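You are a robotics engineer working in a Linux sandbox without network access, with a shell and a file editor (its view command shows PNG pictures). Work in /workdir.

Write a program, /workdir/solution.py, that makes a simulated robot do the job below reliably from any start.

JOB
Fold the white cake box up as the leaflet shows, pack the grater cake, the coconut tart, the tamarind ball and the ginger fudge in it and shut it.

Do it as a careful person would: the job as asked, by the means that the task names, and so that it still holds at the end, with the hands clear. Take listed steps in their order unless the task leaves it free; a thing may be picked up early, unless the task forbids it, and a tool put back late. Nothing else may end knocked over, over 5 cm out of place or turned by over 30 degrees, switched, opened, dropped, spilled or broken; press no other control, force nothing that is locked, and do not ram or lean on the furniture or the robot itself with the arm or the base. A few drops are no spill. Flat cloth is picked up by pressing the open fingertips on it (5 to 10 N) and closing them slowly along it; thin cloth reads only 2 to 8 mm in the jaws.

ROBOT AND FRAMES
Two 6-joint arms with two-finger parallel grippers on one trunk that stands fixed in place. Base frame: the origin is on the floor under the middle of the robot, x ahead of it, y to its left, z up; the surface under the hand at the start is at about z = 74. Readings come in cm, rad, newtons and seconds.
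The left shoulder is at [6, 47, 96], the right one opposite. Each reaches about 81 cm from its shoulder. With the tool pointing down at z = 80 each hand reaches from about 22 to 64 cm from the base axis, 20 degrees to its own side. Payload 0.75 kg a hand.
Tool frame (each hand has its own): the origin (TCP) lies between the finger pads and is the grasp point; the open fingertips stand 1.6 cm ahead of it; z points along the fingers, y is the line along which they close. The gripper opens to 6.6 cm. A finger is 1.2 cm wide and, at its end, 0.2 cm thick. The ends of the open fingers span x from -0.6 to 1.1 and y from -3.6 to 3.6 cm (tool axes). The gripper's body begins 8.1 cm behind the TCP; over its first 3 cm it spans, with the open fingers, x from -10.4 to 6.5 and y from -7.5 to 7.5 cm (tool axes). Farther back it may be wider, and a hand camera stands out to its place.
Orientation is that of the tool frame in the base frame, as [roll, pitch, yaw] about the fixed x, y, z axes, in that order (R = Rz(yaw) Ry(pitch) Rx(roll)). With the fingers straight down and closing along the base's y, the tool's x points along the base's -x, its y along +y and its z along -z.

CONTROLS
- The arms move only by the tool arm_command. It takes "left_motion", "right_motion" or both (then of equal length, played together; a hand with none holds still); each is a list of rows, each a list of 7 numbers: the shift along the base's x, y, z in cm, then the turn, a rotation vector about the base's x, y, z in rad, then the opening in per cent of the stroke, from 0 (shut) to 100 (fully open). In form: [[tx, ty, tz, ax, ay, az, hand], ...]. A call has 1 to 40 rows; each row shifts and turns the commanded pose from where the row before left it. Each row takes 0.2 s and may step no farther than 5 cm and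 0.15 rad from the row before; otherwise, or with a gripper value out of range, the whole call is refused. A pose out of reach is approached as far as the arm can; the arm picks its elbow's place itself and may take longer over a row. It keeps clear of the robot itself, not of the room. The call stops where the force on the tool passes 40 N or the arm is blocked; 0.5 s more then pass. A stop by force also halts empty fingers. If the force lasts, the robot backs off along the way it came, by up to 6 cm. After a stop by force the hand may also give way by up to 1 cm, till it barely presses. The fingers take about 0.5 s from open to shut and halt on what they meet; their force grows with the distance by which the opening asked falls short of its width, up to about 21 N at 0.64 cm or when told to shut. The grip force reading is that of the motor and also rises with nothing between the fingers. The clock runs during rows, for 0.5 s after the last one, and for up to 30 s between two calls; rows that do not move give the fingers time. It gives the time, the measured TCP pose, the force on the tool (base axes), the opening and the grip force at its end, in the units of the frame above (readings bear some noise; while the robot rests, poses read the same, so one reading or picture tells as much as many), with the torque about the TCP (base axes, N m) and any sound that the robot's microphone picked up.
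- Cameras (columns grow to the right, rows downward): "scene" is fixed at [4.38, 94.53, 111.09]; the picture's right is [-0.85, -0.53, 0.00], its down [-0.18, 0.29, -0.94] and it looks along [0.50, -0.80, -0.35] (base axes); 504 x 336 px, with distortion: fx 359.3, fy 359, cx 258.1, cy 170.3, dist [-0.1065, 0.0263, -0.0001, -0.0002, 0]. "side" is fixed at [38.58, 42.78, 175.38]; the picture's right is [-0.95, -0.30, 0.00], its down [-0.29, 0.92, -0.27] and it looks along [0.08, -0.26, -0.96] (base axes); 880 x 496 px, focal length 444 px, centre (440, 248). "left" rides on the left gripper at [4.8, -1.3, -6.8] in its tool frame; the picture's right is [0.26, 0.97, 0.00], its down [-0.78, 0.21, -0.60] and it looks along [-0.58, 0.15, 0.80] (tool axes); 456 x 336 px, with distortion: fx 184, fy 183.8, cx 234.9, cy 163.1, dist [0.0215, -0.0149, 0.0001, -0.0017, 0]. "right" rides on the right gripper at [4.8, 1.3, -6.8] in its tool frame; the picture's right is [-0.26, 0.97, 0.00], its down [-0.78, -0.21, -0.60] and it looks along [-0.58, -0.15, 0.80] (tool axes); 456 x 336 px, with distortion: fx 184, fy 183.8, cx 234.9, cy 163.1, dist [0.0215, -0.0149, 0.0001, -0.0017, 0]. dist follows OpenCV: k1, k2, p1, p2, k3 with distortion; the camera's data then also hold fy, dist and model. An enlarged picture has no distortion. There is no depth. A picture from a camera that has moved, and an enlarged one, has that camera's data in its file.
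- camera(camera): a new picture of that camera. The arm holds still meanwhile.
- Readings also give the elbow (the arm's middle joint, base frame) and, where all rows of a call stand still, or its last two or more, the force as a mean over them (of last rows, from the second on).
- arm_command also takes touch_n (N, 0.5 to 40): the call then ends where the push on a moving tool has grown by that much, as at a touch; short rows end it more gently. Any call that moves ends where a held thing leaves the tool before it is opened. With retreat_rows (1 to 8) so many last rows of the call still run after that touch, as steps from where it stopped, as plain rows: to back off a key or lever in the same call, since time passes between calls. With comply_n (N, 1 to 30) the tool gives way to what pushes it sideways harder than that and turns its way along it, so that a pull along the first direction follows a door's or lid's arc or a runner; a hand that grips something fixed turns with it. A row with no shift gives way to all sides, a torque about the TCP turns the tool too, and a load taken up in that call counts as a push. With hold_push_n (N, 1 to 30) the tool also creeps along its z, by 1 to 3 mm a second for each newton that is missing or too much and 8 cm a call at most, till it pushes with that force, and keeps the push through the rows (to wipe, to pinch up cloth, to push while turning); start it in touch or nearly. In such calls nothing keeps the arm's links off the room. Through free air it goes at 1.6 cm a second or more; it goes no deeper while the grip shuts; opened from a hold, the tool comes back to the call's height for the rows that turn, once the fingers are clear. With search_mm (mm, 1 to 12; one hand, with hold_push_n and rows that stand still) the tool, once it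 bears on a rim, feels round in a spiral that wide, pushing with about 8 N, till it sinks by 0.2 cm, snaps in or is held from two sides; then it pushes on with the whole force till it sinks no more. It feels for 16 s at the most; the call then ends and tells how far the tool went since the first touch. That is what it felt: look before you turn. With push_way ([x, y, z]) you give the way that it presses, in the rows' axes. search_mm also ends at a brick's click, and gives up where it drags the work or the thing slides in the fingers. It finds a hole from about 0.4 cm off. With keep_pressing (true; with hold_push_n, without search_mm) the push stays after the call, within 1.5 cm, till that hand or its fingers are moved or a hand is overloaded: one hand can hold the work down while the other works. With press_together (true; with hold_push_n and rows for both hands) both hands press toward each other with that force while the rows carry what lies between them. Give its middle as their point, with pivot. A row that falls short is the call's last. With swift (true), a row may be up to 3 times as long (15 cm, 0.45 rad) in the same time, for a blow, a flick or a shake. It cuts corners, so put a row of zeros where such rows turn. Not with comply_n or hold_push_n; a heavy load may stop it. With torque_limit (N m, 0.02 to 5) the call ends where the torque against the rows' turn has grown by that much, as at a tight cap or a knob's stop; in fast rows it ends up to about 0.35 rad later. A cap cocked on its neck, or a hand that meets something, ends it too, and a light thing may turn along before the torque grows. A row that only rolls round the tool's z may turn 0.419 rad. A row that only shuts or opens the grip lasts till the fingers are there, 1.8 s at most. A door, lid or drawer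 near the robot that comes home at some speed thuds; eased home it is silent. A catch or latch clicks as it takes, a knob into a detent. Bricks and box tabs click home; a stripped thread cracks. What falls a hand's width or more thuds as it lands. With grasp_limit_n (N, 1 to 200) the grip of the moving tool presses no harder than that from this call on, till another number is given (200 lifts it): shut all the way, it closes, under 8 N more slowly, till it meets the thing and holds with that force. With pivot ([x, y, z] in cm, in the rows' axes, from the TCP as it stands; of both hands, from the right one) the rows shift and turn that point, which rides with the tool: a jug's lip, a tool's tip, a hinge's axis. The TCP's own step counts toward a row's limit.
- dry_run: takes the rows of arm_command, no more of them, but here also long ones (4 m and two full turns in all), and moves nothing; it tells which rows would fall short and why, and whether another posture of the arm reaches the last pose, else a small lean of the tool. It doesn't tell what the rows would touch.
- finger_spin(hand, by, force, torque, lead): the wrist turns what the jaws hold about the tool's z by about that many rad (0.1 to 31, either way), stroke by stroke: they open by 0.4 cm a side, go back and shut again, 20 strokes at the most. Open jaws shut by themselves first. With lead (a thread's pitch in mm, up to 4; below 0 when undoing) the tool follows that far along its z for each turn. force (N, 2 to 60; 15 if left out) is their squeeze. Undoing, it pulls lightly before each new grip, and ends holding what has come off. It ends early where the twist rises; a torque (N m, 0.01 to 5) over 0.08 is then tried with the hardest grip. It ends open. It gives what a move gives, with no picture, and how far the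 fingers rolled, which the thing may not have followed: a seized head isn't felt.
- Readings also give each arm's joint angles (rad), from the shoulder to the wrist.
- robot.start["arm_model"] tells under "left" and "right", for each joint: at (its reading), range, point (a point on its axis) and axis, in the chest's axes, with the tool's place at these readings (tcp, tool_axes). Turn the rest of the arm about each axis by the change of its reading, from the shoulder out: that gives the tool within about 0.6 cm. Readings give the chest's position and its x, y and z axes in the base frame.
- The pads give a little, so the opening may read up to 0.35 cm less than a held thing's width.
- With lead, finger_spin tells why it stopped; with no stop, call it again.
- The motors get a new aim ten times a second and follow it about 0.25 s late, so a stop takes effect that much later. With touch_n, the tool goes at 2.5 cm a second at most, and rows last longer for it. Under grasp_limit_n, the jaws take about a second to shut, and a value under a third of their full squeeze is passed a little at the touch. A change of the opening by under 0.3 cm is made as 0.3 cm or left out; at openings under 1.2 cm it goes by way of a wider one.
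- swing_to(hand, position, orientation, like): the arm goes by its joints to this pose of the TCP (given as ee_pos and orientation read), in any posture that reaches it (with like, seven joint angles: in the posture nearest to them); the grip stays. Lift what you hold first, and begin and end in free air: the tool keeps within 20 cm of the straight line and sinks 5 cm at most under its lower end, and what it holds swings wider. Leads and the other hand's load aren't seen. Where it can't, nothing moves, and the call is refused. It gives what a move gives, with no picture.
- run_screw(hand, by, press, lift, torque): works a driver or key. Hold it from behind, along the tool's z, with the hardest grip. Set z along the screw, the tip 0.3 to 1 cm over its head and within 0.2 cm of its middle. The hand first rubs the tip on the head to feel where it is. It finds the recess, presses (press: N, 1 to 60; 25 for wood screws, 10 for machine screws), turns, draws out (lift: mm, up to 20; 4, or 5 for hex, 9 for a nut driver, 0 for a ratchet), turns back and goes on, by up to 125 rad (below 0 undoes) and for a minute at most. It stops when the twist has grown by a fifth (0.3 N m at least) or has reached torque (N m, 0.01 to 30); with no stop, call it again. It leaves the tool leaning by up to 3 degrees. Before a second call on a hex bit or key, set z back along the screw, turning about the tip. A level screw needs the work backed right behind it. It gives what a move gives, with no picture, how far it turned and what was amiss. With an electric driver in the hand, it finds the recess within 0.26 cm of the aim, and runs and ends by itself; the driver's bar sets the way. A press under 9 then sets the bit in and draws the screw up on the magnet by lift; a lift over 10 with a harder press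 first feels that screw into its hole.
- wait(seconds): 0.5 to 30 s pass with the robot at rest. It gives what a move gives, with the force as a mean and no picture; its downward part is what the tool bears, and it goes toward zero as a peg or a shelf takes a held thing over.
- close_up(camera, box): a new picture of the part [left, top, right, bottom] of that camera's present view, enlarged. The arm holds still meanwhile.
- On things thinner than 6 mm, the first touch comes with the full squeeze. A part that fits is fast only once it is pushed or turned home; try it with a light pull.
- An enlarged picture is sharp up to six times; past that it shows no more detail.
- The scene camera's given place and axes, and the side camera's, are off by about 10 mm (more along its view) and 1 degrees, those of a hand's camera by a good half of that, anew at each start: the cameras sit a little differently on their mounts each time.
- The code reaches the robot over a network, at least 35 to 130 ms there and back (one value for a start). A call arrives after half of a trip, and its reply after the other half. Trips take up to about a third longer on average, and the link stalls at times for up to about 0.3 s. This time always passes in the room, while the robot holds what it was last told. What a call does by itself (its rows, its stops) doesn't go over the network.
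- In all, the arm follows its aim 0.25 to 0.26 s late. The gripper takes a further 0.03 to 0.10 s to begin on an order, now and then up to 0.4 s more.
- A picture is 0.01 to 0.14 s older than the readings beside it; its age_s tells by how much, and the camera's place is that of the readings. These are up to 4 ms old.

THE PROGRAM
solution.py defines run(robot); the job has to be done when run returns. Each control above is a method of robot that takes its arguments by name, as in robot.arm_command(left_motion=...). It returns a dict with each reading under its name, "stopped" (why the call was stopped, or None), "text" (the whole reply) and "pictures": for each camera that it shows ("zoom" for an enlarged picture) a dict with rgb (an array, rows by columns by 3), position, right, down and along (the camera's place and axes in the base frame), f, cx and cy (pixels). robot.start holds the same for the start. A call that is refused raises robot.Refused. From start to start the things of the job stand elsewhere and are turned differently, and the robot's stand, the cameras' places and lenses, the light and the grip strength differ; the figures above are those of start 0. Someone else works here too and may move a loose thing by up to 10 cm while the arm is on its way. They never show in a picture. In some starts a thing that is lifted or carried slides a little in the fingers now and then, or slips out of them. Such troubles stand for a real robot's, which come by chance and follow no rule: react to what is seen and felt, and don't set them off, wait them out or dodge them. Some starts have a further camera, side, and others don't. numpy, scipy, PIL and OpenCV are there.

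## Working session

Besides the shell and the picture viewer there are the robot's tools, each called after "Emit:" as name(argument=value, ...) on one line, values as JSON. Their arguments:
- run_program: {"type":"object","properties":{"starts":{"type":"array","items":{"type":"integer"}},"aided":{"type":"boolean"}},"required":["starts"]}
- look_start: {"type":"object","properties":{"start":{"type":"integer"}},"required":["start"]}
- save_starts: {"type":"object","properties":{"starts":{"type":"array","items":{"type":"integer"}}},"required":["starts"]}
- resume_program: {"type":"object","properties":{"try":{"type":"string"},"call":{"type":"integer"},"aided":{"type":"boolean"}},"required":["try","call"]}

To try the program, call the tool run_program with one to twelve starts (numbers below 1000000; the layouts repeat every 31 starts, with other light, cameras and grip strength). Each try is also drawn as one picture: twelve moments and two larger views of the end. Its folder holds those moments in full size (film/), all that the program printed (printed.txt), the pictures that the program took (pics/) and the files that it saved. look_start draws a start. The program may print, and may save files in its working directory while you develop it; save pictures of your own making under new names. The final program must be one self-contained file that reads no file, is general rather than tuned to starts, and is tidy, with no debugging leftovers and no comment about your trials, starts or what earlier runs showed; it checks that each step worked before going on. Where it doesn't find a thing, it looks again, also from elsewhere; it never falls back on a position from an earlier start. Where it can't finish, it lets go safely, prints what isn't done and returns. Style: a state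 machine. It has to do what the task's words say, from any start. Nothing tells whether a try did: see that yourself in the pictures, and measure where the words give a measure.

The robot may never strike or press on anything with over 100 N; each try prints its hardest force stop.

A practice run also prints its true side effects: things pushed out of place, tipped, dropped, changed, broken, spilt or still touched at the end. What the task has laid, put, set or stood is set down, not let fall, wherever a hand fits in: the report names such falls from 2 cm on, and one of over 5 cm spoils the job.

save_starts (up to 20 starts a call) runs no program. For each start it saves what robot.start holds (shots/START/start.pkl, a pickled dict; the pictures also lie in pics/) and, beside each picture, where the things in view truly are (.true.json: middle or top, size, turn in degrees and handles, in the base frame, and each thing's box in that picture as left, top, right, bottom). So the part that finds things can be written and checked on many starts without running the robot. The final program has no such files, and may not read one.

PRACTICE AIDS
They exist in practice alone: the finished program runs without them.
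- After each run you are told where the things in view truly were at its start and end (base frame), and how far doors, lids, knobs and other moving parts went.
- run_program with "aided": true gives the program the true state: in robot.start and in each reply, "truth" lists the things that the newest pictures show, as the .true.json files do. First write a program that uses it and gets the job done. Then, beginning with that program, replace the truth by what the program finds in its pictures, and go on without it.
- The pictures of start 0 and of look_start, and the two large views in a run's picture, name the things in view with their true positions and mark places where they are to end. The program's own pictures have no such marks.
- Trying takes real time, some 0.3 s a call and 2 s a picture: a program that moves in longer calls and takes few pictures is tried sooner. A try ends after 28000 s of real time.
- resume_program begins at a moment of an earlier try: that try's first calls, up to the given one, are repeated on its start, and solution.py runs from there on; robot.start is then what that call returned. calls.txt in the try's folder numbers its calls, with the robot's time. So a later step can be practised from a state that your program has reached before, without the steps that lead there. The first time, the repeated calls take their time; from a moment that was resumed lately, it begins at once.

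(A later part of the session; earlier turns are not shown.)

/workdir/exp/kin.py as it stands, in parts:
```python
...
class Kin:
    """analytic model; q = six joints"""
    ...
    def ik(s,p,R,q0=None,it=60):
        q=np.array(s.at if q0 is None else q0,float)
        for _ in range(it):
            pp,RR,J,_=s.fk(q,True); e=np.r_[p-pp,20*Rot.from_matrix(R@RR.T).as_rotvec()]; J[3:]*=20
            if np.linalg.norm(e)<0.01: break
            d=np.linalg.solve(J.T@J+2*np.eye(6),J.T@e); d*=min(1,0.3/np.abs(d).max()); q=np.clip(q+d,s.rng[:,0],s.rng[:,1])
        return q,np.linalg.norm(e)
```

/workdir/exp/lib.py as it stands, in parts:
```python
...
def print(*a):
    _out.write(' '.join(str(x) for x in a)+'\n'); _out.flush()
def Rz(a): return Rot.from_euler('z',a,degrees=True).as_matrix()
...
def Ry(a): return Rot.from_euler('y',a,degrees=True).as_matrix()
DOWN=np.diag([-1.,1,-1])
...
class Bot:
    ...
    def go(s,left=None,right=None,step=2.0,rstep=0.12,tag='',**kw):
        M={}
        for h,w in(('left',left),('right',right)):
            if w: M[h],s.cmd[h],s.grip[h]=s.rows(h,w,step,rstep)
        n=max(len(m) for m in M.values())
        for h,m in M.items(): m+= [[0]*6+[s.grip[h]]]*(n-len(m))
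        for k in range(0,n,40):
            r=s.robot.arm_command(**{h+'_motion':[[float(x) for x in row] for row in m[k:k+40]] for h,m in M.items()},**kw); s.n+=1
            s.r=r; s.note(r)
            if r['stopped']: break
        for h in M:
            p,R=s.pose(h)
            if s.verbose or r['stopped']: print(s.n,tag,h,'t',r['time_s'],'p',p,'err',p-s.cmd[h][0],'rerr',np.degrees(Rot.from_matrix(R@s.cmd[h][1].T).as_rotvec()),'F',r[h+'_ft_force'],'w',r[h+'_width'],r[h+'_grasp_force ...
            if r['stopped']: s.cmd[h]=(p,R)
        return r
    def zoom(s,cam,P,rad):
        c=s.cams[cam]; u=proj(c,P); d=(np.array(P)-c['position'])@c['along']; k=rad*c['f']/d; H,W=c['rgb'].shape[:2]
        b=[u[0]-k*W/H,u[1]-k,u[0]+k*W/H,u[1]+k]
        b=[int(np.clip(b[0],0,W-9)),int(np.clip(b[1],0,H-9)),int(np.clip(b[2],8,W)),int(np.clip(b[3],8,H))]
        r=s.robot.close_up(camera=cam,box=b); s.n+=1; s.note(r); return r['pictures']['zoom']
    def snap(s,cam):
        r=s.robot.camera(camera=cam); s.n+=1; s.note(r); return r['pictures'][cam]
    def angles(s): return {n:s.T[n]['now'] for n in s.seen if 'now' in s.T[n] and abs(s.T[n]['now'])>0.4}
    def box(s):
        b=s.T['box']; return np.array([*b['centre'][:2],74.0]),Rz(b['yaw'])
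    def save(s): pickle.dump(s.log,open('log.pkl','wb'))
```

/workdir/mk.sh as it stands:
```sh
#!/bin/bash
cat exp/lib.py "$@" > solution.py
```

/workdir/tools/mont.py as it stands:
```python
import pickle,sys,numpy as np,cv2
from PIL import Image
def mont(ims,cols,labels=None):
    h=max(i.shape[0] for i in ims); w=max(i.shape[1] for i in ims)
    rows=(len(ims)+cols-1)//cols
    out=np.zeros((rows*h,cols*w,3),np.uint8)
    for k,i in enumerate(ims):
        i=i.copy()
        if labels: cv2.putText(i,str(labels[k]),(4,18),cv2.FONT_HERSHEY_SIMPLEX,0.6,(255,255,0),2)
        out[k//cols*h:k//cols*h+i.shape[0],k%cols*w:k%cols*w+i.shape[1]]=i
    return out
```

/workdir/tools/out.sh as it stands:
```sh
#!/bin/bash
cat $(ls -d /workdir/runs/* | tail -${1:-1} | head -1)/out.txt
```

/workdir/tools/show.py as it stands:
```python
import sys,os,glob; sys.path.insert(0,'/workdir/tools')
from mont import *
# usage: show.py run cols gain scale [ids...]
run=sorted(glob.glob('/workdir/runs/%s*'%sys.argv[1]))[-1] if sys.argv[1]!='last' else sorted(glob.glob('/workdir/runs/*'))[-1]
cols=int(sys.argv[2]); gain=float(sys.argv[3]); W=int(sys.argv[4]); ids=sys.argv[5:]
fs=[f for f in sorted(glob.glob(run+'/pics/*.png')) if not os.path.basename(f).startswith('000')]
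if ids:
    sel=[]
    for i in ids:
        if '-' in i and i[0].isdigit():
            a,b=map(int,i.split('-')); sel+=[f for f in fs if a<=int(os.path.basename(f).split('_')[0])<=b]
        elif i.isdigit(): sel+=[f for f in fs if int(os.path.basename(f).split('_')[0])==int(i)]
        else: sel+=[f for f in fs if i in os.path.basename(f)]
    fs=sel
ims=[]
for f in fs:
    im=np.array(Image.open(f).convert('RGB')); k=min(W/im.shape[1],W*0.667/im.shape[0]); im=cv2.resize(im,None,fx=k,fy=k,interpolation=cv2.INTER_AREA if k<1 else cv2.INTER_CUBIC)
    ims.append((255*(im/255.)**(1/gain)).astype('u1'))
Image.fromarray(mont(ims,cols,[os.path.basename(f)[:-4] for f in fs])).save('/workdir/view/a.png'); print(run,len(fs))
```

```bash
cd /workdir; tools/out.sh; python3 tools/show.py last 4 1.2 400
```

```text
2  t 4.3 w 6.6 0.0 p [39.55 24.43 75.92] F [-0.7, 0.6, 16.1] [0.7, 0.53, 0.04] [41.0, 19.8, 74.1] 17.0 0 {}
3  t 7.3 w 6.46 0.2 p [33.93 28.32 76.01] F [10.9, -8.3, 12.5] [0.52, 0.36, 0.03] [35.8, 23.3, 74.1] 10.0 0 {}
5  t 9.4 w 6.6 0.1 p [32.57 29.24 89.47] F [-1.6, 1.3, -7.1] [-0.2, -0.21, 0.01] [35.3, 23.7, 74.2] 10.0 0 {}
7  t 14.1 w 3.2 0.0 p [21.16 21.08 85.57] F [0.0, -2.2, 4.2] [0.17, -0.18, 0.22] [35.3, 23.7, 74.2] 10.0 0 {}
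8  t 15.9 w 3.2 0.1 p [23.74 21.65 85.28] F [-1.1, -5.4, 0.7] [0.11, -0.18, 0.22] [35.3, 23.7, 74.2] 10.0 0 {}
10  t 17.9 w 3.2 0.1 p [23.75 22.13 88.  ] F [0.4, 1.3, -6.9] [-0.22, 0.21, -0.22] [35.3, 23.7, 74.2] 10.0 0 {}
11  t 19.1 w 3.2 0.0 p [24.96 22.38 88.08] F [-1.5, -2.2, -5.4] [0.1, -0.16, 0.26] [35.3, 23.7, 74.2] 10.0 0 {}
13 pinched t 20.5 w 0.0 16.1 p [24.46 21.89 86.98] F [0.0, -1.4, 3.9] [0.17, -0.19, 0.23] [35.3, 23.7, 74.2] 10.0 0 {}
14 35 t 22.7 w 0.0 16.5 p [24.44 21.86 86.62] F [0.4, -0.9, 4.3] [0.17, -0.15, 0.19] [35.3, 23.7, 74.2] 10.0 0 {}
16 open t 23.9 w 6.6 0.1 p [24.39 21.82 86.62] F [1.5, -1.4, -0.5] [-0.13, 0.18, -0.21] [35.3, 23.7, 74.2] 10.0 0 {}
18 away t 25.1 w 6.6 0.1 p [20.18 21.57 89.1 ] F [0.4, 2.2, -6.3] [-0.2, 0.17, -0.2] [35.3, 23.7, 74.2] 10.0 0 {}
19 later t 25.1 w 6.6 0.1 p [20.18 21.57 89.1 ] F [0.4, 2.2, -6.3] [-0.2, 0.17, -0.2] [35.3, 23.7, 74.2] 10.0 0 {}
20 back t 37.3 w 6.6 0.1 p [24.26 21.66 86.97] F [-1.7, -2.3, 5.2] [0.13, -0.2, 0.16] [35.3, 23.7, 74.2] 10.0 0 {}
21 pinched t 38.9 w 0.0 16.3 p [24.37 21.72 86.89] F [-0.8, -1.2, 3.6] [0.13, -0.22, 0.14] [35.3, 23.7, 74.2] 10.0 0 {}
22 60 t 41.0 w 0.0 16.5 p [25.17 22.62 86.62] F [-1.0, 0.5, -7.4] [0.3, -0.1, 0.1] [35.3, 23.7, 74.2] 10.0 0 {}
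24 open t 42.3 w 6.6 0.1 p [25.18 22.45 86.8 ] F [-0.7, 1.9, -7.8] [-0.27, 0.01, -0.18] [35.3, 23.7, 74.2] 10.0 0 {}
26 away t 43.4 w 6.6 0.0 p [22.81 21.97 91.53] F [1.0, 1.5, -7.8] [-0.19, -0.04, -0.15] [35.3, 23.7, 74.2] 10.0 0 {}
27 later t 43.4 w 6.6 0.0 p [22.81 21.97 91.53] F [1.0, 1.5, -7.8] [-0.19, -0.04, -0.15] [35.3, 23.7, 74.2] 10.0 0 {}
28 back t 56.1 w 6.6 0.0 p [24.22 21.68 87.01] F [-0.8, -3.1, 4.6] [0.16, -0.12, 0.2] [35.3, 23.7, 74.2] 10.0 0 {}
29 pinched t 57.7 w 0.0 16.3 p [24.32 21.71 86.95] F [-0.7, -2.1, 4.9] [0.12, -0.21, 0.13] [35.3, 23.7, 74.2] 10.0 0 {}
30 90 t 61.2 w 0.0 16.9 p [26.98 22.57 87.78] F [-6.0, 6.4, -1.1] [-0.18, -0.25, -0.02] [35.3, 23.7, 74.2] 10.0 0 {}
32 open t 62.5 w 6.6 0.1 p [26.96 22.53 87.9 ] F [-4.4, 4.7, -1.8] [-0.06, -0.16, -0.02] [35.3, 23.7, 74.2] 10.0 0 {}
34 away t 63.6 w 6.6 0.1 p [26.96 22.59 92.45] F [-1.2, 0.6, -6.7] [-0.24, -0.18, 0.03] [35.3, 23.7, 74.2] 10.0 0 {}
35 later t 63.6 w 6.6 0.1 p [26.96 22.59 92.45] F [-1.2, 0.6, -6.7] [-0.24, -0.18, 0.03] [35.3, 23.7, 74.2] 10.0 0 {}
36 back t 77.1 w 6.6 0.0 p [24.25 21.68 87.03] F [-1.7, -3.0, 3.4] [0.15, -0.16, 0.23] [35.3, 23.7, 74.2] 10.0 0 {}
37 pinched t 78.7 w 0.0 16.3 p [24.32 21.74 86.96] F [-0.9, -1.2, 3.8] [0.12, -0.2, 0.12] [35.3, 23.7, 74.2] 10.0 0 {}
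38 110 t 82.2 w 0.0 16.0 p [28.14 22.84 87.6 ] F [-8.1, 5.9, -1.2] [-0.08, -0.28, 0.05] [35.3, 23.7, 74.2] 10.0 0 {}
40 open t 83.5 w 6.6 0.0 p [28.21 22.77 87.78] F [-6.6, 4.2, -1.7] [-0.17, -0.31, 0.1] [35.3, 23.7, 74.2] 10.0 0 {}
42 away t 84.6 w 6.6 0.0 p [29.89 23.03 91.85] F [-1.2, -0.1, -7.1] [-0.21, -0.16, 0.07] [35.3, 23.7, 74.2] 10.0 0 {}
43 later t 84.6 w 6.6 0.0 p [29.89 23.03 91.85] F [-1.2, -0.1, -7.1] [-0.21, -0.16, 0.07] [35.3, 23.7, 74.2] 10.0 0 {}
44 back t 98.7 w 6.6 0.1 p [24.1  21.76 87.01] F [-0.8, -3.1, 3.4] [0.15, -0.16, 0.22] [35.3, 23.7, 74.2] 10.0 0 {}
45 pinched t 100.3 w 0.0 16.4 p [24.27 21.83 86.9 ] F [-1.7, -1.6, 3.3] [0.13, -0.21, 0.13] [35.3, 23.7, 74.2] 10.0 0 {}
46 130 t 103.8 w 0.0 16.6 p [29.12 22.99 86.98] F [-9.1, 4.4, 0.4] [0.04, -0.31, 0.06] [35.3, 23.7, 74.2] 10.0 0 {}
48 open t 105.0 w 6.6 0.1 p [29.17 22.99 87.19] F [-9.5, 4.8, -1.2] [-0.1, -0.3, 0.12] [35.3, 23.7, 74.2] 10.0 0 {}
50 away t 106.2 w 6.6 0.1 p [32.52 23.39 91.3 ] F [-10.3, 5.3, -0.2] [-0.13, -0.22, 0.12] [35.3, 23.7, 74.2] 10.0 0 {}
51 later t 106.2 w 6.6 0.1 p [32.52 23.39 91.3 ] F [-10.3, 5.3, -0.2] [-0.13, -0.22, 0.12] [35.3, 23.7, 74.2] 10.0 0 {}
52 back t 120.9 w 6.6 0.1 p [24.06 21.85 87.08] F [-1.5, -3.4, 4.8] [0.17, -0.17, 0.22] [35.3, 23.7, 74.2] 10.0 0 {}
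/workdir/runs/014_start0 18
```

```bash
cd /workdir; python3 -c "
import pickle
L=pickle.load(open('runs/014_start0/log.pkl','rb'))
for i in (3,6,7,8): print(i,L[i]['text'][:900],'\n')
"
```

```text
3 time_s: 7.3
left_ee_pos: [33.93, 28.32, 76.01]
left_orientation: [-3.112, 0.033, 3.138]
left_ft_force: [10.9, -8.3, 12.5]
left_wrist_torque: [0.52, 0.36, 0.03]
left_width: 6.46
left_grasp_force: 0.2
left_joint angles: [0.586, 0.391, 0.0, 2.197, 0.016, 0.51, 0.567]
left_elbow: [20.11, 37.73, 121.5]
right_ee_pos: [34.01, -9.81, 99.05]
right_orientation: [-3.131, -0.007, -3.14]
right_ft_force: [1.8, 1.3, 1.6]
right_wrist_torque: [-0.07, 0.07, -0.02]
right_width: 6.6
right_grasp_force: 0.0
right_joint angles: [0.925, 0.391, 0.0, 1.264, 0.0, 1.501, 0.923]
right_elbow: [16.2, -33.51, 121.5]
left joints allow a turn about the tool's z of: [3.491, -2.443]
chest position: [-0.0, -0.03, 95.98]
chest axes: [[1.0, 0.0, 0.0001], [0.0, 1.0, 0.0003], [-0.0001, -0.0003, 1.0]] 

6 time_s: 13.4
left_ee_pos: [21.13, 21.09, 86.93]
left_orientation: [2.208, 0.011, 1.738]
left_ft_force: [0.4, -3.9, 1.5]
left_wrist_torque: [-0.01, 0.05, 0.04]
left_width: 3.2
left_grasp_force: 0.2
left_joint angles: [1.597, 0.216, 0.0, 2.353, -1.056, 1.14, 0.956]
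left_elbow: [5.7, 34.69, 124.0]
right_ee_pos: [34.01, -9.81, 99.03]
right_orientation: [-3.131, -0.007, -3.14]
right_ft_force: [0.6, 1.3, 1.4]
right_wrist_torque: [-0.03, 0.08, 0.02]
right_width: 6.6
right_grasp_force: 0.1
right_joint angles: [0.925, 0.389, 0.0, 1.264, 0.0, 1.501, 0.923]
right_elbow: [16.2, -33.51, 121.5]
left joints allow a turn about the tool's z of: [4.014, -2.094]
chest position: [0.01, -0.01, 95.98]
chest axes: [[1.0, 0.0, 0.0], [0.0, 1.0, 0.0], [0.0, 0.0, 1.0]] 

7 time_s: 14.1
left_ee_pos: [21.16, 21.08, 85.57]
left_orientation: [2.205, 0.007, 1.737]
left_ft_force: [0.0, -2.2, 4.2]
left_wrist_torque: [0.17, -0.18, 0.22]
left_width: 3.2
left_grasp_force: 0.0
left_joint angles: [1.597, 0.264, 0.0, 2.356, -1.079, 1.117, 1.004]
left_elbow: [5.7, 33.39, 123.43]
left hand out of reach, approached as far as the arm can: row 1 (row 1: the arm would meet the robot's body; short by 0.4 cm and 0.0 rad)
right_ee_pos: [34.01, -9.81, 99.03]
right_orientation: [-3.131, -0.007, -3.14]
right_ft_force: [0.7, 1.1, 0.0]
right_wrist_torque: [-0.07, 0.05, 0.0]
right_width: 6.6
right_grasp_force: 0.1
right_joint angles: [0.925, 0.389, 0.0, 1.264, 0.0, 1.501, 0.923]
right_elbow: [16.2, -33.51, 121.5]
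left joints allow a turn about the tool's z of: [0.0, -0.175]
chest position: [0.01, -0.01, 95.98]
chest axes: [[1.0, 0.0, 0.0], [0.0, 1.0, 0.0], [0.0, 0.0, 1.0]] 

8 time_s: 15.9
left_ee_pos: [23.74, 21.65, 85.28]
left_orientation: [2.202, 0.001, 1.737]
left_ft_force: [-1.1, -5.4, 0.7]
left_wrist_torque: [0.11, -0.18, 0.22]
left_width: 3.2
left_grasp_force: 0.1
left_joint angles: [1.504, 0.265, 0.0, 2.374, -1.155, 1.072, 0.997]
left_elbow: [6.91, 33.38, 123.39]
right_ee_pos: [34.01, -9.81, 99.03]
right_orientation: [-3.131, -0.007, -3.14]
right_ft_force: [0.8, 0.3, -0.2]
right_wrist_torque: [-0.08, 0.07, -0.01]
right_width: 6.6
right_grasp_force: 0.0
right_joint angles: [0.925, 0.389, 0.0, 1.264, 0.0, 1.501, 0.923]
right_elbow: [16.2, -33.51, 121.5]
left joints allow a turn about the tool's z of: [0.0, -1.92]
chest position: [0.01, -0.01, 95.98]
chest axes: [[1.0, 0.0, 0.0], [0.0, 1.0, 0.0], [0.0, 0.0, 1.0]] 
```

View /workdir/runs/014_start0/film.png

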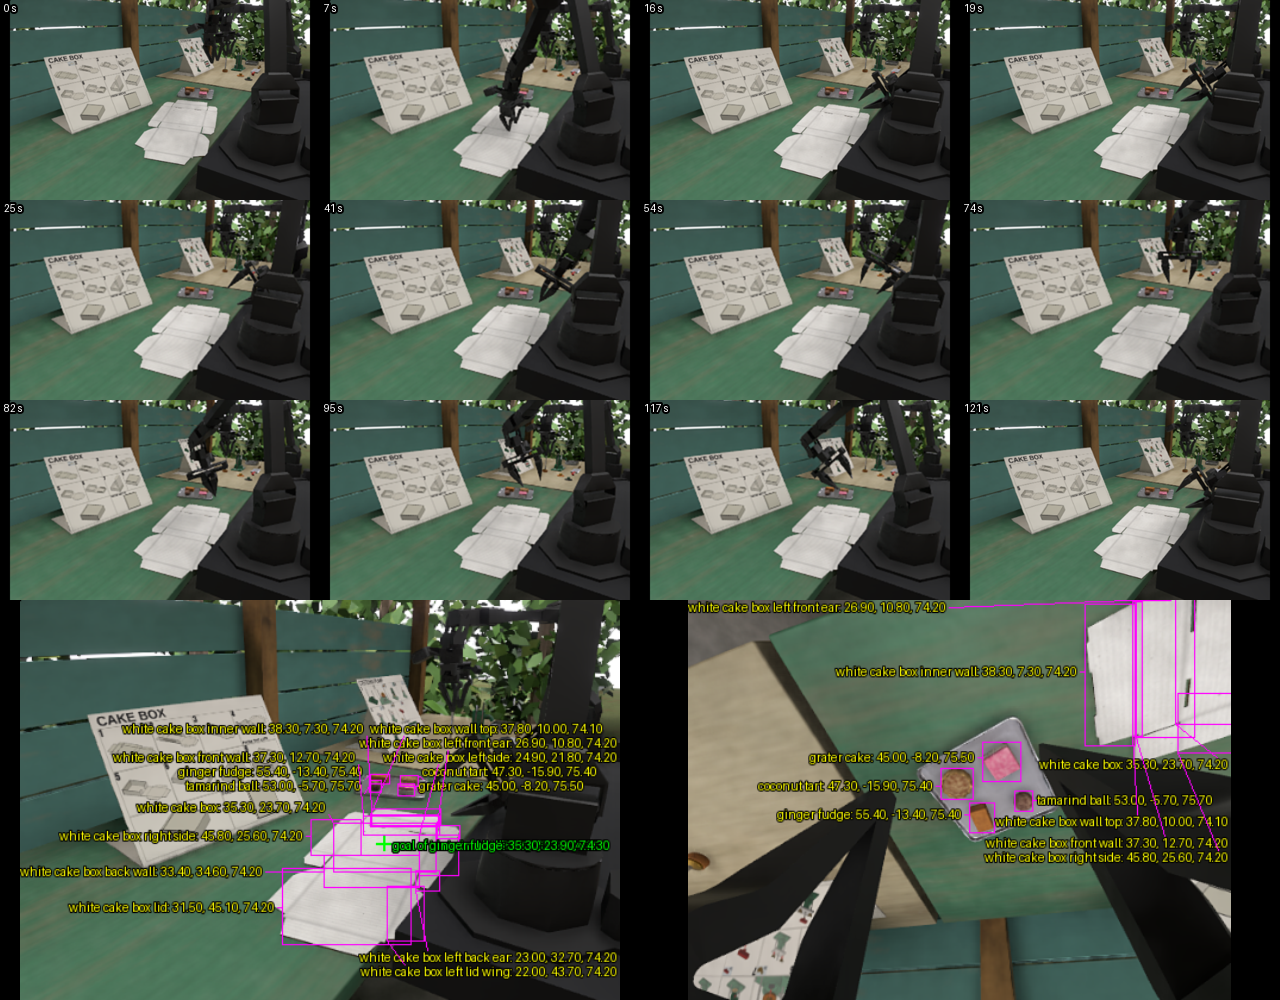

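```bash
cd /workdir; python3 - <<'EOF'
s=open('exp/lib.py').read()
s=s.replace("""            if r['stopped']: s.cmd[h]=(p,R)
""","""            short=[l for l in r['text'].split('\\n') if l.startswith(h+' hand out of reach')]
            if short: print(s.n,short[0])
            if r['stopped'] or short: s.cmd[h]=(p,R)
""")
s+='''    def dry(s,h,way):
        rows,_,_=s.rows(h,way,step=99,rstep=99)
        return s.robot.dry_run(**{h+'_motion':[[float(x) for x in r] for r in rows]})
'''
open('exp/lib.py','w').write(s)
EOF
cat > exp/e6.py <<'EOF'
def run(robot):
    b=Bot(robot); o,B=b.box()
    W=lambda x,y,z:o+B@[x,y,z]
    for tilt in (55,35,0):
      for y in (15,30,45):
        R=Ry(-tilt)@Rz(90)@DOWN
        r=b.dry('left',[((50,y,90),R),((50,y,75),R)]+[((x,y,75),R) for x in range(48,18,-2)])
        print(tilt,y,r['text'][:200].replace('\n','|'))
    def pose(d,c,s,z,tilt,w,g=None):
        A=B@Rz(d); R=A@Ry(tilt)@Rz(-90)@DOWN
        return (o+A@[c,s,z]-R@[0,w/2,1.6],R,w/6.6*100 if g is None else g)
    def rep(t,part):
        p,R=b.pose('left'); w=b.r['left_width']; o2,B2=b.box()
        print(b.n,t,'w',w,b.r['left_grasp_force'],'in',B2.T@(p+R@[0,w/2,1.6]-o2),'out',B2.T@(p+R@[0,-w/2,1.6]-o2),'F',B.T@b.r['left_ft_force'],b.T[part]['now'])
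    def look(): b.zoom('side',W(0,3,1),20)
    for d,c,s,F,z,part,hold in((0,-7.2,0,200,-1.0,'left side',0),(0,-7.2,0,12,-1,'left side',3),(-90,-7.7,-10,12,-1,'left back ear',0)):
        t0=-5
        b.go(left=[pose(d,c,s,6,t0,6.6)],step=3,grasp_limit_n=F); look(); o,B=b.box()
        b.go(left=[pose(d,c,s,1.5,t0,6.6)])
        b.go(left=[pose(d,c,s,z,t0,6.6)],step=.5); rep('',part)
        w=6.2 if d else 5.85
        b.go(left=[pose(d,c,s,z,t0,w,g=0)+(1,)]); rep('',part)
        for t in range(-3,60,3):
            b.go(left=[pose(d,c,s,z,t,w,g=0)+(2,)],step=1,rstep=.13); look(); rep(t,part)
            if b.r['left_width']<4.5: break
            if hold and t>=hold:
                for k in range(3): robot.wait(seconds=8); look(); rep('wait',part)
                break
        b.go(left=[pose(d,c,s,3,t,w,g=0)+(1,)]); b.go(left=[pose(d,c,s,5,t,6.6)+(1,)]);look(); rep('end',part)
    b.save()
EOF
./mk.sh exp/e6.py
```

```text
(no output)
```

Emit:
run_program(starts=[0], aided=true)

```text
start 0: the program ran to its end; ended at 59 s after 49 calls; force stops 5, the hardest at 54 N; side effects: none; picture: runs/015_start0/film.png
truly, at the start (base frame, cm): white cake box middle [41.0, 19.8, 74.1], turned 17.0 degrees; grater cake middle [45.0, -8.2, 75.5], turned -69.0 degrees; white cake box inside top [41.0, 19.9, 74.3], turned 17.0 degrees; coconut tart middle [47.3, -15.9, 75.4], turned -73.0 degrees; tamarind ball middle [53.0, -5.7, 75.7], turned -73.0 degrees; ginger fudge middle [55.4, -13.4, 75.4], turned 7.0 degrees; white cake box left side middle [30.9, 16.7, 74.1], turned to 0.0 degrees (shut 90.0, open 0.0); white cake box left front ear middle [34.1, 5.9, 74.1], turned to -0.0 degrees (shut 90.0, open 0.0); white cake box front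 wall middle [44.2, 9.1, 74.1], turned to -0.0 degrees (shut 90.0, open 0.0); white cake box wall top middle [45.0, 6.4, 74.1], turned to -0.0 degrees (shut 90.0, open 0.0); white cake box left back ear middle [27.7, 27.3, 74.1], turned to 0.0 degrees (shut 90.0, open 0.0); cooling tray middle [50.2, -10.8, 74.6], turned -73.0 degrees; white cake box inner wall middle [45.8, 3.8, 74.1], turned to 0.0 degrees (shut 90.0, open 0.0); white cake box back wall middle [37.9, 30.4, 74.1], turned to -0.0 degrees (shut 90.0, open 0.0); white cake box right side middle [51.2, 22.8, 74.1], turned to 0.0 degrees (shut 90.0, open 0.0); white cake box right front ear middle [54.4, 12.0, 74.1], turned to -0.0 degrees (shut 90.0, open 0.0)
truly, at the end (base frame, cm): white cake box middle [44.2, 20.0, 74.2], turned 23.0 degrees; grater cake middle [45.0, -8.2, 75.5], turned -69.0 degrees; white cake box inside top [44.2, 20.1, 74.3], turned 23.0 degrees; coconut tart middle [47.3, -15.9, 75.4], turned -73.0 degrees; tamarind ball middle [53.0, -5.7, 75.7], turned -73.0 degrees; ginger fudge middle [55.4, -13.4, 75.4], turned 7.0 degrees; white cake box left back ear middle [30.1, 26.0, 74.2], turned to 0.0 degrees (shut 90.0, open 0.0); white cake box left lid wing middle [26.7, 36.5, 74.2], turned to 0.2 degrees (shut 90.0, open 0.0); white cake box back wall middle [39.9, 30.2, 74.2], turned to -0.0 degrees (shut 90.0, open 0.0); white cake box left side middle [34.5, 15.8, 74.2], turned to 0.3 degrees (shut 90.0, open 0.0); white cake box lid middle [35.7, 40.0, 74.1], turned to 0.0 degrees (shut 90.0, open 0.0); white cake box right back ear middle [49.6, 34.3, 74.2], turned to 0.1 degrees (shut 90.0, open 0.0); white cake box lid flap middle [31.7, 49.3, 74.2], turned to 0.0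 degrees (shut 90.0, open 0.0); white cake box right lid wing middle [44.4, 44.0, 74.1], turned to -0.0 degrees (shut 90.0, open 0.0); white cake box left front ear middle [38.9, 5.5, 74.2], turned to 1.0 degrees (shut 90.0, open 0.0); white cake box right side middle [54.0, 24.1, 74.2], turned to 0.0 degrees (shut 90.0, open 0.0)
truly, parts that move: white cake box left side turns from 90 (shut) to 0 (open) degrees: 0 at the start, -0.1 to 6.5 on the way, 0.3 at the end; white cake box left front ear turns from 90 (shut) to 0 (open) degrees: -0 at the start, -0 to 1.5 on the way, 1 at the end; white cake box front wall turns from 90 (shut) to 0 (open) degrees: -0 at the start, -0 to 0.4 on the way, 0.4 at the end; white cake box wall top turns from 90 (shut) to 0 (open) degrees: -0 at the start, -0 to -0 on the way, -0 at the end; white cake box left back ear turns from 90 (shut) to 0 (open) degrees: 0 at the start, 0 to 1.6 on the way, 0 at the end; white cake box inner wall turns from 90 (shut) to 0 (open) degrees: 0 at the start, -0.1 to 0 on the way, -0.1 at the end; white cake box back wall turns from 90 (shut) to 0 (open) degrees: -0 at the start, -0 to 0.2 on the way, -0 at the end; white cake box right side turns from 90 (shut) to 0 (open) degrees: 0 at the start, 0 to 0 on the way, 0 at the end
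```

```bash
cd /workdir; tools/out.sh
```

```text
55 15 left hand would fall short: row 1, 2, 3, 4, 5, 6, 7, 8, 9, 10, 11, 12, 13, 14, 15, 16, 17 (row 1: joint 6 at its end (1 is at the shoulder); short by 2.7 cm and 0.262 rad; no clear posture reaches the
55 30 left hand would fall short: row 1, 2, 3, 4, 5, 6, 7, 8, 9, 10, 11, 12, 13, 14, 15, 16, 17 (row 1: joint 6 at its end (1 is at the shoulder); short by 4.2 cm and 0.297 rad; no clear posture reaches the
55 45 left hand would fall short: row 1, 2, 3, 4, 5, 6, 7, 8, 9, 10, 11, 12, 13, 14, 15, 16, 17 (row 1: joint 6 at its end (1 is at the shoulder); short by 6.2 cm and 0.314 rad; no clear posture reaches the
35 15 left hand would fall short: row 2, 3, 4, 5, 6, 7, 8, 9, 10, 11, 12, 13, 14, 15, 16, 17 (row 2: joint 6 at its end (1 is at the shoulder); short by 3.1 cm and 0.017 rad; no clear posture reaches the la
35 30 left hand would fall short: row 2, 3, 4, 5, 6, 7, 8, 9, 10, 11, 12, 13, 14, 15, 16, 17 (row 2: joint 6 at its end (1 is at the shoulder); short by 6.2 cm and 0.0 rad; no clear posture reaches the last
35 45 left hand would fall short: row 2, 3, 4, 5, 6, 7, 8, 9, 10, 11, 12, 13, 14, 15, 16, 17 (row 2: joint 6 at its end (1 is at the shoulder); short by 6.2 cm and 0.0 rad; no clear posture reaches the last
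0 15 left hand would fall short: row 15, 16, 17 (row 15: the arm would meet the robot's body; short by 1.5 cm and 0.0 rad; no clear posture reaches the last pose from here)
0 30 left hand would fall short: row 15, 16, 17 (row 15: the arm would meet the robot's body; short by 1.5 cm and 0.0 rad; no clear posture reaches the last pose from here)
0 45 left hand would fall short: row 15, 16, 17 (row 15: the arm would meet the robot's body; short by 1.5 cm and 0.0 rad; no clear posture reaches the last pose from here)
4  w 6.56 0.2 in [-7.3   0.08  0.38] out [-13.84   0.06  -0.07] F [-1.73  4.61 22.4 ] 0.0
5  w 5.0 21.0 in [-8.04 -0.08  0.37] out [-13.03   0.06  -0.  ] F [-8.31  4.63 21.1 ] 0.4
6  left t 8.8 p [30.77 16.27 75.91] err [-0.47 -0.55  1.47] rerr [-1.57  0.64 -0.1 ] F [-3.3, 1.8, 3.8] w 0.0 0.1 stopped in row 2 (left hand): the force on the tool passed its limit at 40 N (the readings are from after the stop); the commanded pose is now the measured one
7 -3 w 0.0 0.1 in [-12.42  -0.     0.31] out [-12.42  -0.     0.31] F [-2.63  2.69  3.8 ] -0.1
10 end w 6.6 0.0 in [-8.88  0.77  3.88] out [-15.46   1.17   3.56] F [ 0.05  3.23 -6.5 ] -0.0
14  w 6.6 0.0 in [-7.3  -0.01  0.5 ] out [-13.87   0.16  -0.07] F [-7.59 17.45 33.5 ] -0.0
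15  left t 15.3 p [32.17 16.77 75.8 ] err [-0.7  -0.22  1.46] rerr [ 0.24  0.18 -2.11] F [-3.5, 1.2, 2.2] w 6.12 1.0 stopped in row 1 (left hand): the force on the tool passed its limit at 48 N (the readings are from after the stop); the commanded pose is now the measured one
15  w 6.12 1.0 in [-7.8  -0.08  0.47] out [-13.89   0.14  -0.06] F [-2.88  2.32  2.2 ] -0.0
17 -3 w 4.86 10.3 in [-8.25 -0.01  0.34] out [-13.1    0.08   0.03] F [-8.05 12.08 25.5 ] 0.9
19 0 w 4.76 11.3 in [-8.32 -0.1   0.32] out [-13.08  -0.04   0.24] F [-9.09 14.8  20.5 ] 3.2
21 3 w 4.73 11.5 in [-8.41 -0.03  0.27] out [-13.14   0.02   0.45] F [-7.07 13.32 17.9 ] 6.5
22 wait w 4.73 11.5 in [-8.47  0.09  0.27] out [-13.2    0.15   0.45] F [-7.07 13.32 17.9 ] 6.5
23 wait w 4.73 11.5 in [-8.47  0.24  0.27] out [-13.19   0.38   0.45] F [-7.07 13.32 17.9 ] 6.5
24 wait w 4.73 11.5 in [-8.56  0.28  0.27] out [-13.28   0.41   0.45] F [-7.07 13.32 17.9 ] 6.5
27 end w 6.6 0.2 in [-7.97  0.8   4.07] out [-14.56   1.     4.44] F [ 2.59 -4.88 -5.2 ] 0.3
31  left t 54.1 p [30.23 26.92 75.92] err [ 0.27 -0.15  1.61] rerr [-0.95  1.34  1.1 ] F [0.3, 0.0, 7.5] w 6.6 0.4 stopped in row 5 (left hand): the force on the tool passed its limit at 43 N (the readings are from after the stop); the commanded pose is now the measured one
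31  w 6.6 0.4 in [-9.78  7.45  0.64] out [-9.92 14.02  0.02] F [ 0.28 -0.11  7.5 ] 1.2
32  left t 55.2 p [30.4  26.75 75.9 ] err [ 0.37 -0.14  1.58] rerr [-1.03 -0.11  0.41] F [-1.6, 1.3, 3.6] w 5.78 0.1 stopped in row 1 (left hand): the force on the tool passed its limit at 54 N (the readings are from after the stop); the commanded pose is now the measured one
32  w 5.78 0.1 in [-9.99  7.96  0.61] out [-10.04  13.71   0.01] F [-1.   1.8  3.6] 0.5
33  left t 56.4 p [30.39 26.97 75.75] err [0.34 0.13 1.31] rerr [-1.01 -0.73  1.09] F [-0.1, -1.0, 3.4] w 4.42 0.0 stopped in row 2 (left hand): the force on the tool passed its limit at 41 N (the readings are from after the stop); the commanded pose is now the measured one
34 -3 w 4.42 0.0 in [-9.92  9.36  0.32] out [-9.93 13.77 -0.01] F [-0.47 -0.89  3.4 ] -0.0
37 end w 6.6 0.0 in [-10.57   9.08   4.26] out [-10.48  15.68   4.02] F [-0.66  2.1  -6.7 ] 0.0
```

```bash
cd /workdir; python3 -c "
import pickle,numpy as np
np.set_printoptions(precision=2,suppress=True)
S=pickle.load(open('shots/0/start.pkl','rb'))
for h in ('left','right'):
    m=S['arm_model'][h]
    for k,v in m.items(): print(h,k,np.array(v).tolist())
print(S['text'][:1500])
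"
```

```text
left at [0.90007, 0.27611, 0.0, 1.44339, 0.00209, 1.43501, 0.8985]
left range [[-3.05433, 3.05433], [-1.81514, 1.22173], [0.0, 0.0], [0.03491, 3.10669], [-3.05433, 3.05433], [-1.8326, 2.19911], [-3.05433, 3.05433]]
left point [[6.0, 47.0, -4.8], [6.0, 47.0, 0.0], [6.0, 47.0, 0.0], [14.64, 36.11, 27.24], [26.94, 20.61, 24.28], [33.09, 12.86, 22.8], [32.99, 12.96, 12.32]]
left axis [[0.0, 0.0, -1.0], [0.7834, 0.6216, 0.0], [0.0, 0.0, 0.0], [0.7834, 0.6216, 0.0], [-0.6147, 0.7747, 0.1481], [0.7832, 0.6218, -0.002], [0.0096, -0.0089, 0.9999]]
left slides [False, False, False, False, False, False, False]
left tcp [32.9, 13.04, 2.82]
left tool_axes [[-1.0, 0.0005, 0.0089], [0.0006, 1.0, 0.0089], [-0.0089, 0.0089, -0.9999]]
right at [0.92572, 0.39026, 0.0, 1.2617, 0.00017, 1.50098, 0.92363]
right range [[-3.05433, 3.05433], [-1.81514, 1.22173], [0.0, 0.0], [0.03491, 3.10669], [-3.05433, 3.05433], [-1.8326, 2.19911], [-3.05433, 3.05433]]
right point [[6.0, -47.0, -4.81], [6.0, -47.0, 0.0], [6.0, -47.0, 0.0], [16.17, -33.48, 25.48], [28.16, -17.55, 23.86], [34.15, -9.59, 23.05], [34.08, -9.68, 12.57]]
right axis [[0.0, 0.0, 1.0], [-0.799, 0.6013, 0.0], [0.0, 0.0, 0.0], [-0.799, 0.6013, 0.0], [0.5993, 0.7964, -0.081], [-0.799, 0.6013, 0.0002], [-0.007, -0.009, -0.9999]]
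right slides [False, False, False, False, False, False, False]
right tcp [34.02, -9.77, 3.07]
right tool_axes [[-1.0, -0.0013, 0.0062], [-0.0014, 1.0, -0.0089], [-0.0062, -0.0089, -0.9999]]
time_s: 0.0
left_ee_pos: [32.92, 13.05, 98.81]
left_orientation: [3.133, -0.009, 3.141]
left_ft_force: [-0.1, -0.8, -0.6]
left_wrist_torque: [0.06, 0.02, 0.01]
left_width: 6.6
left_grasp_force: 0.0
left_joint angles: [0.901, 0.276, 0.0, 1.443, 0.002, 1.435, 0.899]
left_elbow: [14.61, 36.08, 123.19]
right_ee_pos: [34.03, -9.76, 99.07]
right_orientation: [-3.133, -0.007, -3.14]
right_ft_force: [1.0, -0.6, -0.2]
right_wrist_torque: [0.03, -0.02, -0.01]
right_width: 6.6
right_grasp_force: 0.0
right_joint angles: [0.925, 0.391, 0.0, 1.262, 0.0, 1.501, 0.923]
right_elbow: [16.2, -33.51, 121.5]
chest position: [0.01, -0.01, 95.98]
chest axes: [[1.0, 0.0004, 0.0], [-0.0004, 1.0, 0.0], [0.0, 0.0, 1.0]]
```

```bash
cd /workdir; grep -o "short by [0-9.]* cm and [0-9.]* rad" runs/015_start0/out.txt | head -3; cat > /tmp/a.py <<'EOF'
import pickle,numpy as np,sys
sys.path.insert(0,'exp')
from kin import *
np.set_printoptions(precision=2,suppress=True)
def Rz(a): return Rot.from_euler('z',a,degrees=True).as_matrix()
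def Ry(a): return Rot.from_euler('y',a,degrees=True).as_matrix()
DOWN=np.diag([-1.,1,-1])
S=pickle.load(open('shots/0/start.pkl','rb')); K=Kin(S['arm_model']['left'])
for tilt in (55,35):
  for y in (15,30,45):
    for z in (90,75):
      q=K.at
      for f in np.linspace(0,1,20):
        q,e=K.ik(K.tcp*(1-f)+f*np.array([50,y,z]),Ry(-tilt*f)@Rz(90*f)@DOWN,q)
      print(tilt,y,z,q,round(e,2))
EOF
python3 /tmp/a.py
```

```text
short by 2.7 cm and 0.262 rad
short by 4.2 cm and 0.297 rad
short by 6.2 cm and 0.314 rad
55 15 90 [ 0.86  0.47  1.77 -1.37  0.68  3.05] 8.49
55 15 75 [ 0.86  0.83  1.74 -1.78  0.68  3.05] 18.85
55 30 90 [ 0.55  0.22  2.18 -1.84  0.46  3.05] 14.63
55 30 75 [ 0.55  0.69  2.15 -2.42  0.7   3.05] 28.17
55 45 90 [ 0.09  0.1   2.35 -2.77  0.25  3.05] 27.01
55 45 75 [ 0.08  0.65  2.33 -3.05  0.79  3.05] 32.72
35 15 90 [ 0.78  0.47  1.57 -0.64  0.74  2.75] 0.0
35 15 75 [ 0.78  0.77  1.62 -0.99  0.5   3.05] 2.54
35 30 90 [ 0.48  0.22  1.98 -0.63  0.47  2.55] 0.01
35 30 75 [ 0.48  0.6   2.01 -1.59  0.26  3.05] 10.37
35 45 90 [ 0.06  0.11  2.14 -0.12  0.29  1.74] 0.0
35 45 75 [ 0.06  0.52  2.12 -1.85  0.04  3.05] 8.69
```

```bash
cd /workdir; cat >> exp/lib.py <<'EOF'
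    def goto(s,h,p,R,g=None,tol=0.12,n=3,**kw):
        """free-space move, then trim the command until the reading is there"""
        p=np.array(p,float); s.go(**{h:[(p,R,g)]},**kw)
        for _ in range(n):
            q,Q=s.pose(h); e=p-q; a=Rot.from_matrix(R@Q.T).as_rotvec()
            if np.linalg.norm(e)<tol and np.linalg.norm(a)<0.012: break
            s.go(**{h:[(s.cmd[h][0]+e,Rot.from_rotvec(a).as_matrix()@s.cmd[h][1])]})
        return s.cmd[h][0]-p
    def shift(s,h,d,rv=None,piv=None,g=None,n=1,**kw):
        p,R=s.cmd[h]; way=[]
        for k in range(1,n+1):
            Q=Rot.from_rotvec(np.zeros(3) if rv is None else np.array(rv)*k/n).as_matrix(); c=p if piv is None else p+piv
            way.append((c+Q@(p-c)+np.array(d)*k/n,Q@R,g))
        return s.go(**{h:way},**kw)
    def press(s,h,F,step=0.25):
        for _ in range(16):
            f=s.r[h+'_ft_force'][2]
            if f>F-1.5: break
            s.shift(h,[0,0,-np.clip((F-f)/30,0.1,0.5)])
EOF
cat > exp/e7.py <<'EOF'
def run(robot):
    b=Bot(robot); o,B=b.box(); h='left'
    W=lambda x,y,z:o+B@[x,y,z]
    def rep(t,part):
        p,R=b.pose('left'); w=b.r['left_width']; o2,B2=b.box()
        print(b.n,t,'w',w,b.r['left_grasp_force'],'in',B2.T@(p+R@[0,sg*w/2,1.6]-o2),'out',B2.T@(p+R@[0,-sg*w/2,1.6]-o2),'F',B.T@b.r['left_ft_force'],b.T[part]['now'])
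    def look(): b.zoom('side',W(0,3,1),20)
    for X,Y,F,goal,part in((-10,7.65,6,40,'left back ear'),(10,7.65,9,55,'right back ear'),(-10,-7.9,6,24,'left front ear')):
        sg=-np.sign(Y)    # tool y points to +Y; inner finger
        ax=B@[np.sign(Y),0,0]
        R=Rot.from_rotvec(ax*np.radians(-4)).as_matrix()@B@DOWN; tip=np.array([0,sg*3.3,1.6])
        b.go(left=[(W(X,Y,7)-R@tip,R,100)],step=3,grasp_limit_n=F); look(); o,B=b.box()
        b.goto(h,W(X,Y,1.2)-R@tip,R); rep('over',part)
        b.press(h,15); rep('pressed',part)
        b.shift(h,[0,0,0],g=0); rep('shut',part)
        for t in range(0,goal+1,4):
            b.shift(h,[0,0,0],ax*np.radians(4),b.cmd[h][1]@[0,sg*b.r['left_width']/2,1.6],n=2); look(); rep(t,part)
            if b.r['left_width']<3.5 or b.r['stopped']: break
        b.shift(h,[0,0,1.2],n=2); b.shift(h,[0,0,0],g=100); b.shift(h,B@[0,np.sign(Y)*1,5]);look(); rep('end',part)
        robot.wait(seconds=10); look(); rep('later',part)
    b.save()
EOF
./mk.sh exp/e7.py
```

```text
(no output)
```

Emit:
run_program(starts=[0], aided=true)

```text
start 0: the program ran to its end; ended at 98 s after 65 calls; force stops 0; side effects: none; picture: runs/016_start0/film.png
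truly, at the start (base frame, cm): white cake box middle [41.0, 19.8, 74.1], turned 17.0 degrees; grater cake middle [45.0, -8.2, 75.5], turned -69.0 degrees; white cake box inside top [41.0, 19.9, 74.3], turned 17.0 degrees; coconut tart middle [47.3, -15.9, 75.4], turned -73.0 degrees; tamarind ball middle [53.0, -5.7, 75.7], turned -73.0 degrees; ginger fudge middle [55.4, -13.4, 75.4], turned 7.0 degrees; white cake box left side middle [30.9, 16.7, 74.1], turned to 0.0 degrees (shut 90.0, open 0.0); white cake box left front ear middle [34.1, 5.9, 74.1], turned to -0.0 degrees (shut 90.0, open 0.0); white cake box front wall middle [44.2, 9.1, 74.1], turned to -0.0 degrees (shut 90.0, open 0.0); white cake box wall top middle [45.0, 6.4, 74.1], turned to -0.0 degrees (shut 90.0, open 0.0); white cake box left back ear middle [27.7, 27.3, 74.1], turned to 0.0 degrees (shut 90.0, open 0.0); cooling tray middle [50.2, -10.8, 74.6], turned -73.0 degrees; white cake box inner wall middle [45.8, 3.8, 74.1], turned to 0.0 degrees (shut 90.0, open 0.0); white cake box back wall middle [37.9, 30.4, 74.1], turned to -0.0 degrees (shut 90.0, open 0.0); white cake box right side middle [51.2, 22.8, 74.1], turned to 0.0 degrees (shut 90.0, open 0.0); white cake box right front ear middle [54.4, 12.0, 74.1], turned to -0.0 degrees (shut 90.0, open 0.0)
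truly, at the end (base frame, cm): white cake box middle [42.2, 19.1, 74.2], turned 19.0 degrees; grater cake middle [45.0, -8.2, 75.5], turned -69.0 degrees; white cake box inside top [42.2, 19.3, 74.3], turned 19.0 degrees; coconut tart middle [47.3, -15.9, 75.4], turned -73.0 degrees; tamarind ball middle [53.0, -5.7, 75.7], turned -73.0 degrees; ginger fudge middle [55.4, -13.4, 75.4], turned 7.0 degrees; white cake box left front ear middle [35.8, 5.1, 74.2], turned to 0.0 degrees (shut 90.0, open 0.0); white cake box front wall middle [45.8, 8.6, 74.2], turned to 0.0 degrees (shut 90.0, open 0.0); white cake box wall top middle [46.7, 6.0, 74.2], turned to 0.0 degrees (shut 90.0, open 0.0); white cake box inner wall middle [47.6, 3.4, 74.2], turned to 0.0 degrees (shut 90.0, open 0.0); white cake box left side middle [32.2, 15.7, 74.2], turned to -0.0 degrees (shut 90.0, open 0.0); cooling tray middle [50.2, -10.8, 74.6], turned -73.0 degrees; white cake box right front ear middle [55.9, 11.9, 74.2], turned to 0.1 degrees (shut 90.0, open 0.0); white cake box left back ear middle [28.6, 26.2, 74.2], turned to 0.1 degrees (shut 90.0, open 0.0); white cake box right side middle [52.3, 22.6, 74.2], turned to 0.0 degrees (shut 90.0, open 0.0); white cake box back wall middle [38.6, 29.7, 74.2], turned to -0.0 degrees (shut 90.0, open 0.0)
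truly, parts that move: white cake box left side turns from 90 (shut) to 0 (open) degrees: 0 at the start, -0.1 to 0 on the way, -0 at the end; white cake box left front ear turns from 90 (shut) to 0 (open) degrees: -0 at the start, -0 to 3.2 on the way, 0 at the end; white cake box front wall turns from 90 (shut) to 0 (open) degrees: -0 at the start, -0 to 0.1 on the way, 0 at the end; white cake box wall top turns from 90 (shut) to 0 (open) degrees: -0 at the start, -0 to -0 on the way, 0 at the end; white cake box left back ear turns from 90 (shut) to 0 (open) degrees: 0 at the start, 0 to 0.1 on the way, 0.1 at the end; white cake box inner wall turns from 90 (shut) to 0 (open) degrees: 0 at the start, 0 to 0 on the way, 0 at the end; white cake box back wall turns from 90 (shut) to 0 (open) degrees: -0 at the start, -0.1 to -0 on the way, -0 at the end; white cake box right side turns from 90 (shut) to 0 (open) degrees: 0 at the start, 0 to 0 on the way, 0 at the end
```

```bash
cd /workdir; tools/out.sh
```

```text
6 over w 6.6 0.2 in [-10.08   7.82   1.05] out [-10.06  14.4    0.62] F [-4.47  5.55 -0.2 ] 0.0
9 pressed w 6.6 0.0 in [-10.09   7.81   0.42] out [-10.08  14.39  -0.01] F [-5.09  8.67 19.4 ] 0.0
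10 shut w 6.49 3.9 in [-10.02   7.88   0.42] out [-10.05  14.36   0.01] F [-2.16  7.98 20.1 ] 0.0
12 0 w 5.3 3.4 in [-9.99  8.42  0.26] out [-9.97 13.72  0.26] F [-2.33  7.09  4.9 ] 0.0
14 4 w 2.35 0.1 in [-9.92  9.88  0.33] out [-9.87 12.23  0.49] F [-2.6   5.19  2.4 ] -0.0
18 end w 6.56 0.0 in [-10.05   8.64   5.63] out [-9.9  15.17  6.16] F [ 4.42 -7.1  -5.3 ] -0.0
19 later w 6.56 0.0 in [-10.05   8.64   5.63] out [-9.9  15.17  6.16] F [ 4.42 -7.1  -5.3 ] -0.0
25 over w 6.56 0.0 in [10.03  7.68  1.09] out [10.13 14.23  0.64] F [-1.21  0.81  2.  ] 0.0
29 pressed w 6.6 0.5 in [10.13  7.65  0.47] out [10.22 14.24  0.01] F [-8.56  6.35 14.  ] 0.0
30 shut w 2.24 7.3 in [10.31 11.43  0.15] out [10.35 13.66 -0.02] F [-4.97  5.09  7.8 ] 0.0
32 0 w 1.6 6.9 in [10.24 12.24  0.22] out [10.27 13.84  0.22] F [-8.03  8.29  8.3 ] -0.0
36 end w 6.56 0.0 in [10.06  9.78  4.74] out [10.52 16.33  4.8 ] F [ 8.78 -6.95 -5.5 ] 0.0
37 later w 6.56 0.0 in [10.06  9.78  4.74] out [10.52 16.33  4.8 ] F [ 8.78 -6.95 -5.5 ] 0.0
43 over w 6.56 0.1 in [-9.93 -7.99  1.06] out [-10.26 -14.53   0.61] F [ 2.8 -7.5  0.4] 0.0
50 pressed w 6.36 0.0 in [-9.77 -8.34  0.41] out [ -9.98 -14.68  -0.04] F [-4.35 13.24 14.3 ] -0.0
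51 shut w 5.51 5.5 in [-9.8  -9.13  0.27] out [ -9.99 -14.62  -0.04] F [-1.49  4.21 11.9 ] 0.0
53 0 w 5.51 5.2 in [-9.81 -9.11  0.26] out [-10.   -14.62   0.26] F [ 1.33 -8.54 14.9 ] 3.2
55 4 w 4.86 1.8 in [-10.09  -8.84   0.25] out [-10.33 -13.68   0.6 ] F [ 0.04 -2.69 13.1 ] 0.1
57 8 w 3.4 1.9 in [-10.1   -9.07   0.23] out [-10.25 -12.43   0.73] F [ 1.56 -5.42 14.9 ] 0.0
61 end w 6.6 0.0 in [-10.01  -9.03   3.36] out [-10.05 -15.6    4.02] F [-0.58  2.68 -5.1 ] 0.0
62 later w 6.6 0.0 in [-10.01  -9.03   3.36] out [-10.05 -15.6    4.02] F [-0.58  2.68 -5.1 ] 0.0
```

```bash
cd /workdir; cat >> exp/lib.py <<'EOF'
def tool(direction,tilt,roll=0):
    return Rz(direction)@Ry(-tilt)@Rz(roll)@DOWN
def rotv(v,deg): return Rot.from_rotvec(np.array(v,float)*np.radians(deg)).as_matrix()
EOF
cat > exp/e8.py <<'EOF'
def run(robot):
    b=Bot(robot); o,B=b.box(); h='left'
    W=lambda x,y,z:o+B@[x,y,z]
    def rep(t=''):
        nonlocal o,B
        b.snap('side'); p,R=b.pose(h); o,B=b.box()
        print(b.n,t,'w',b.r[h+'_width'],b.r[h+'_grasp_force'],'p',p,'F',b.r[h+'_ft_force'],b.T['box']['centre'],b.T['box']['yaw'],b.T['box']['tilt'],b.angles())
    def drag(X,Y,d,F=10):
        b.go(left=[(W(X,Y,7),DOWN,0)],step=3); b.go(left=[(W(X,Y,2),DOWN,0)]); b.press(h,F)
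        b.shift(h,[*d,0],n=int(np.linalg.norm(d)/1)+1); print(b.r[h+'_ft_force'],b.pose(h)[0]); b.shift(h,[0,0,6]); rep('drag')
    drag(-10.6,-11.5,[-9,5])
    drag(-6,-16.5,[-3,4])
    for y in (15,30):
        for d in (90,105,120):
          for roll in (90,-90):
            R=tool(d,55,roll)
            r=b.dry(h,[((35,y,90),R),((35,y,74.5),R)]+[((x,y,74.5),R) for x in range(32,17,-1)])
            print(y,d,roll,r['text'][:160].replace('\n','|'))
    b.save()
EOF
./mk.sh exp/e8.py
```

```text
(no output)
```

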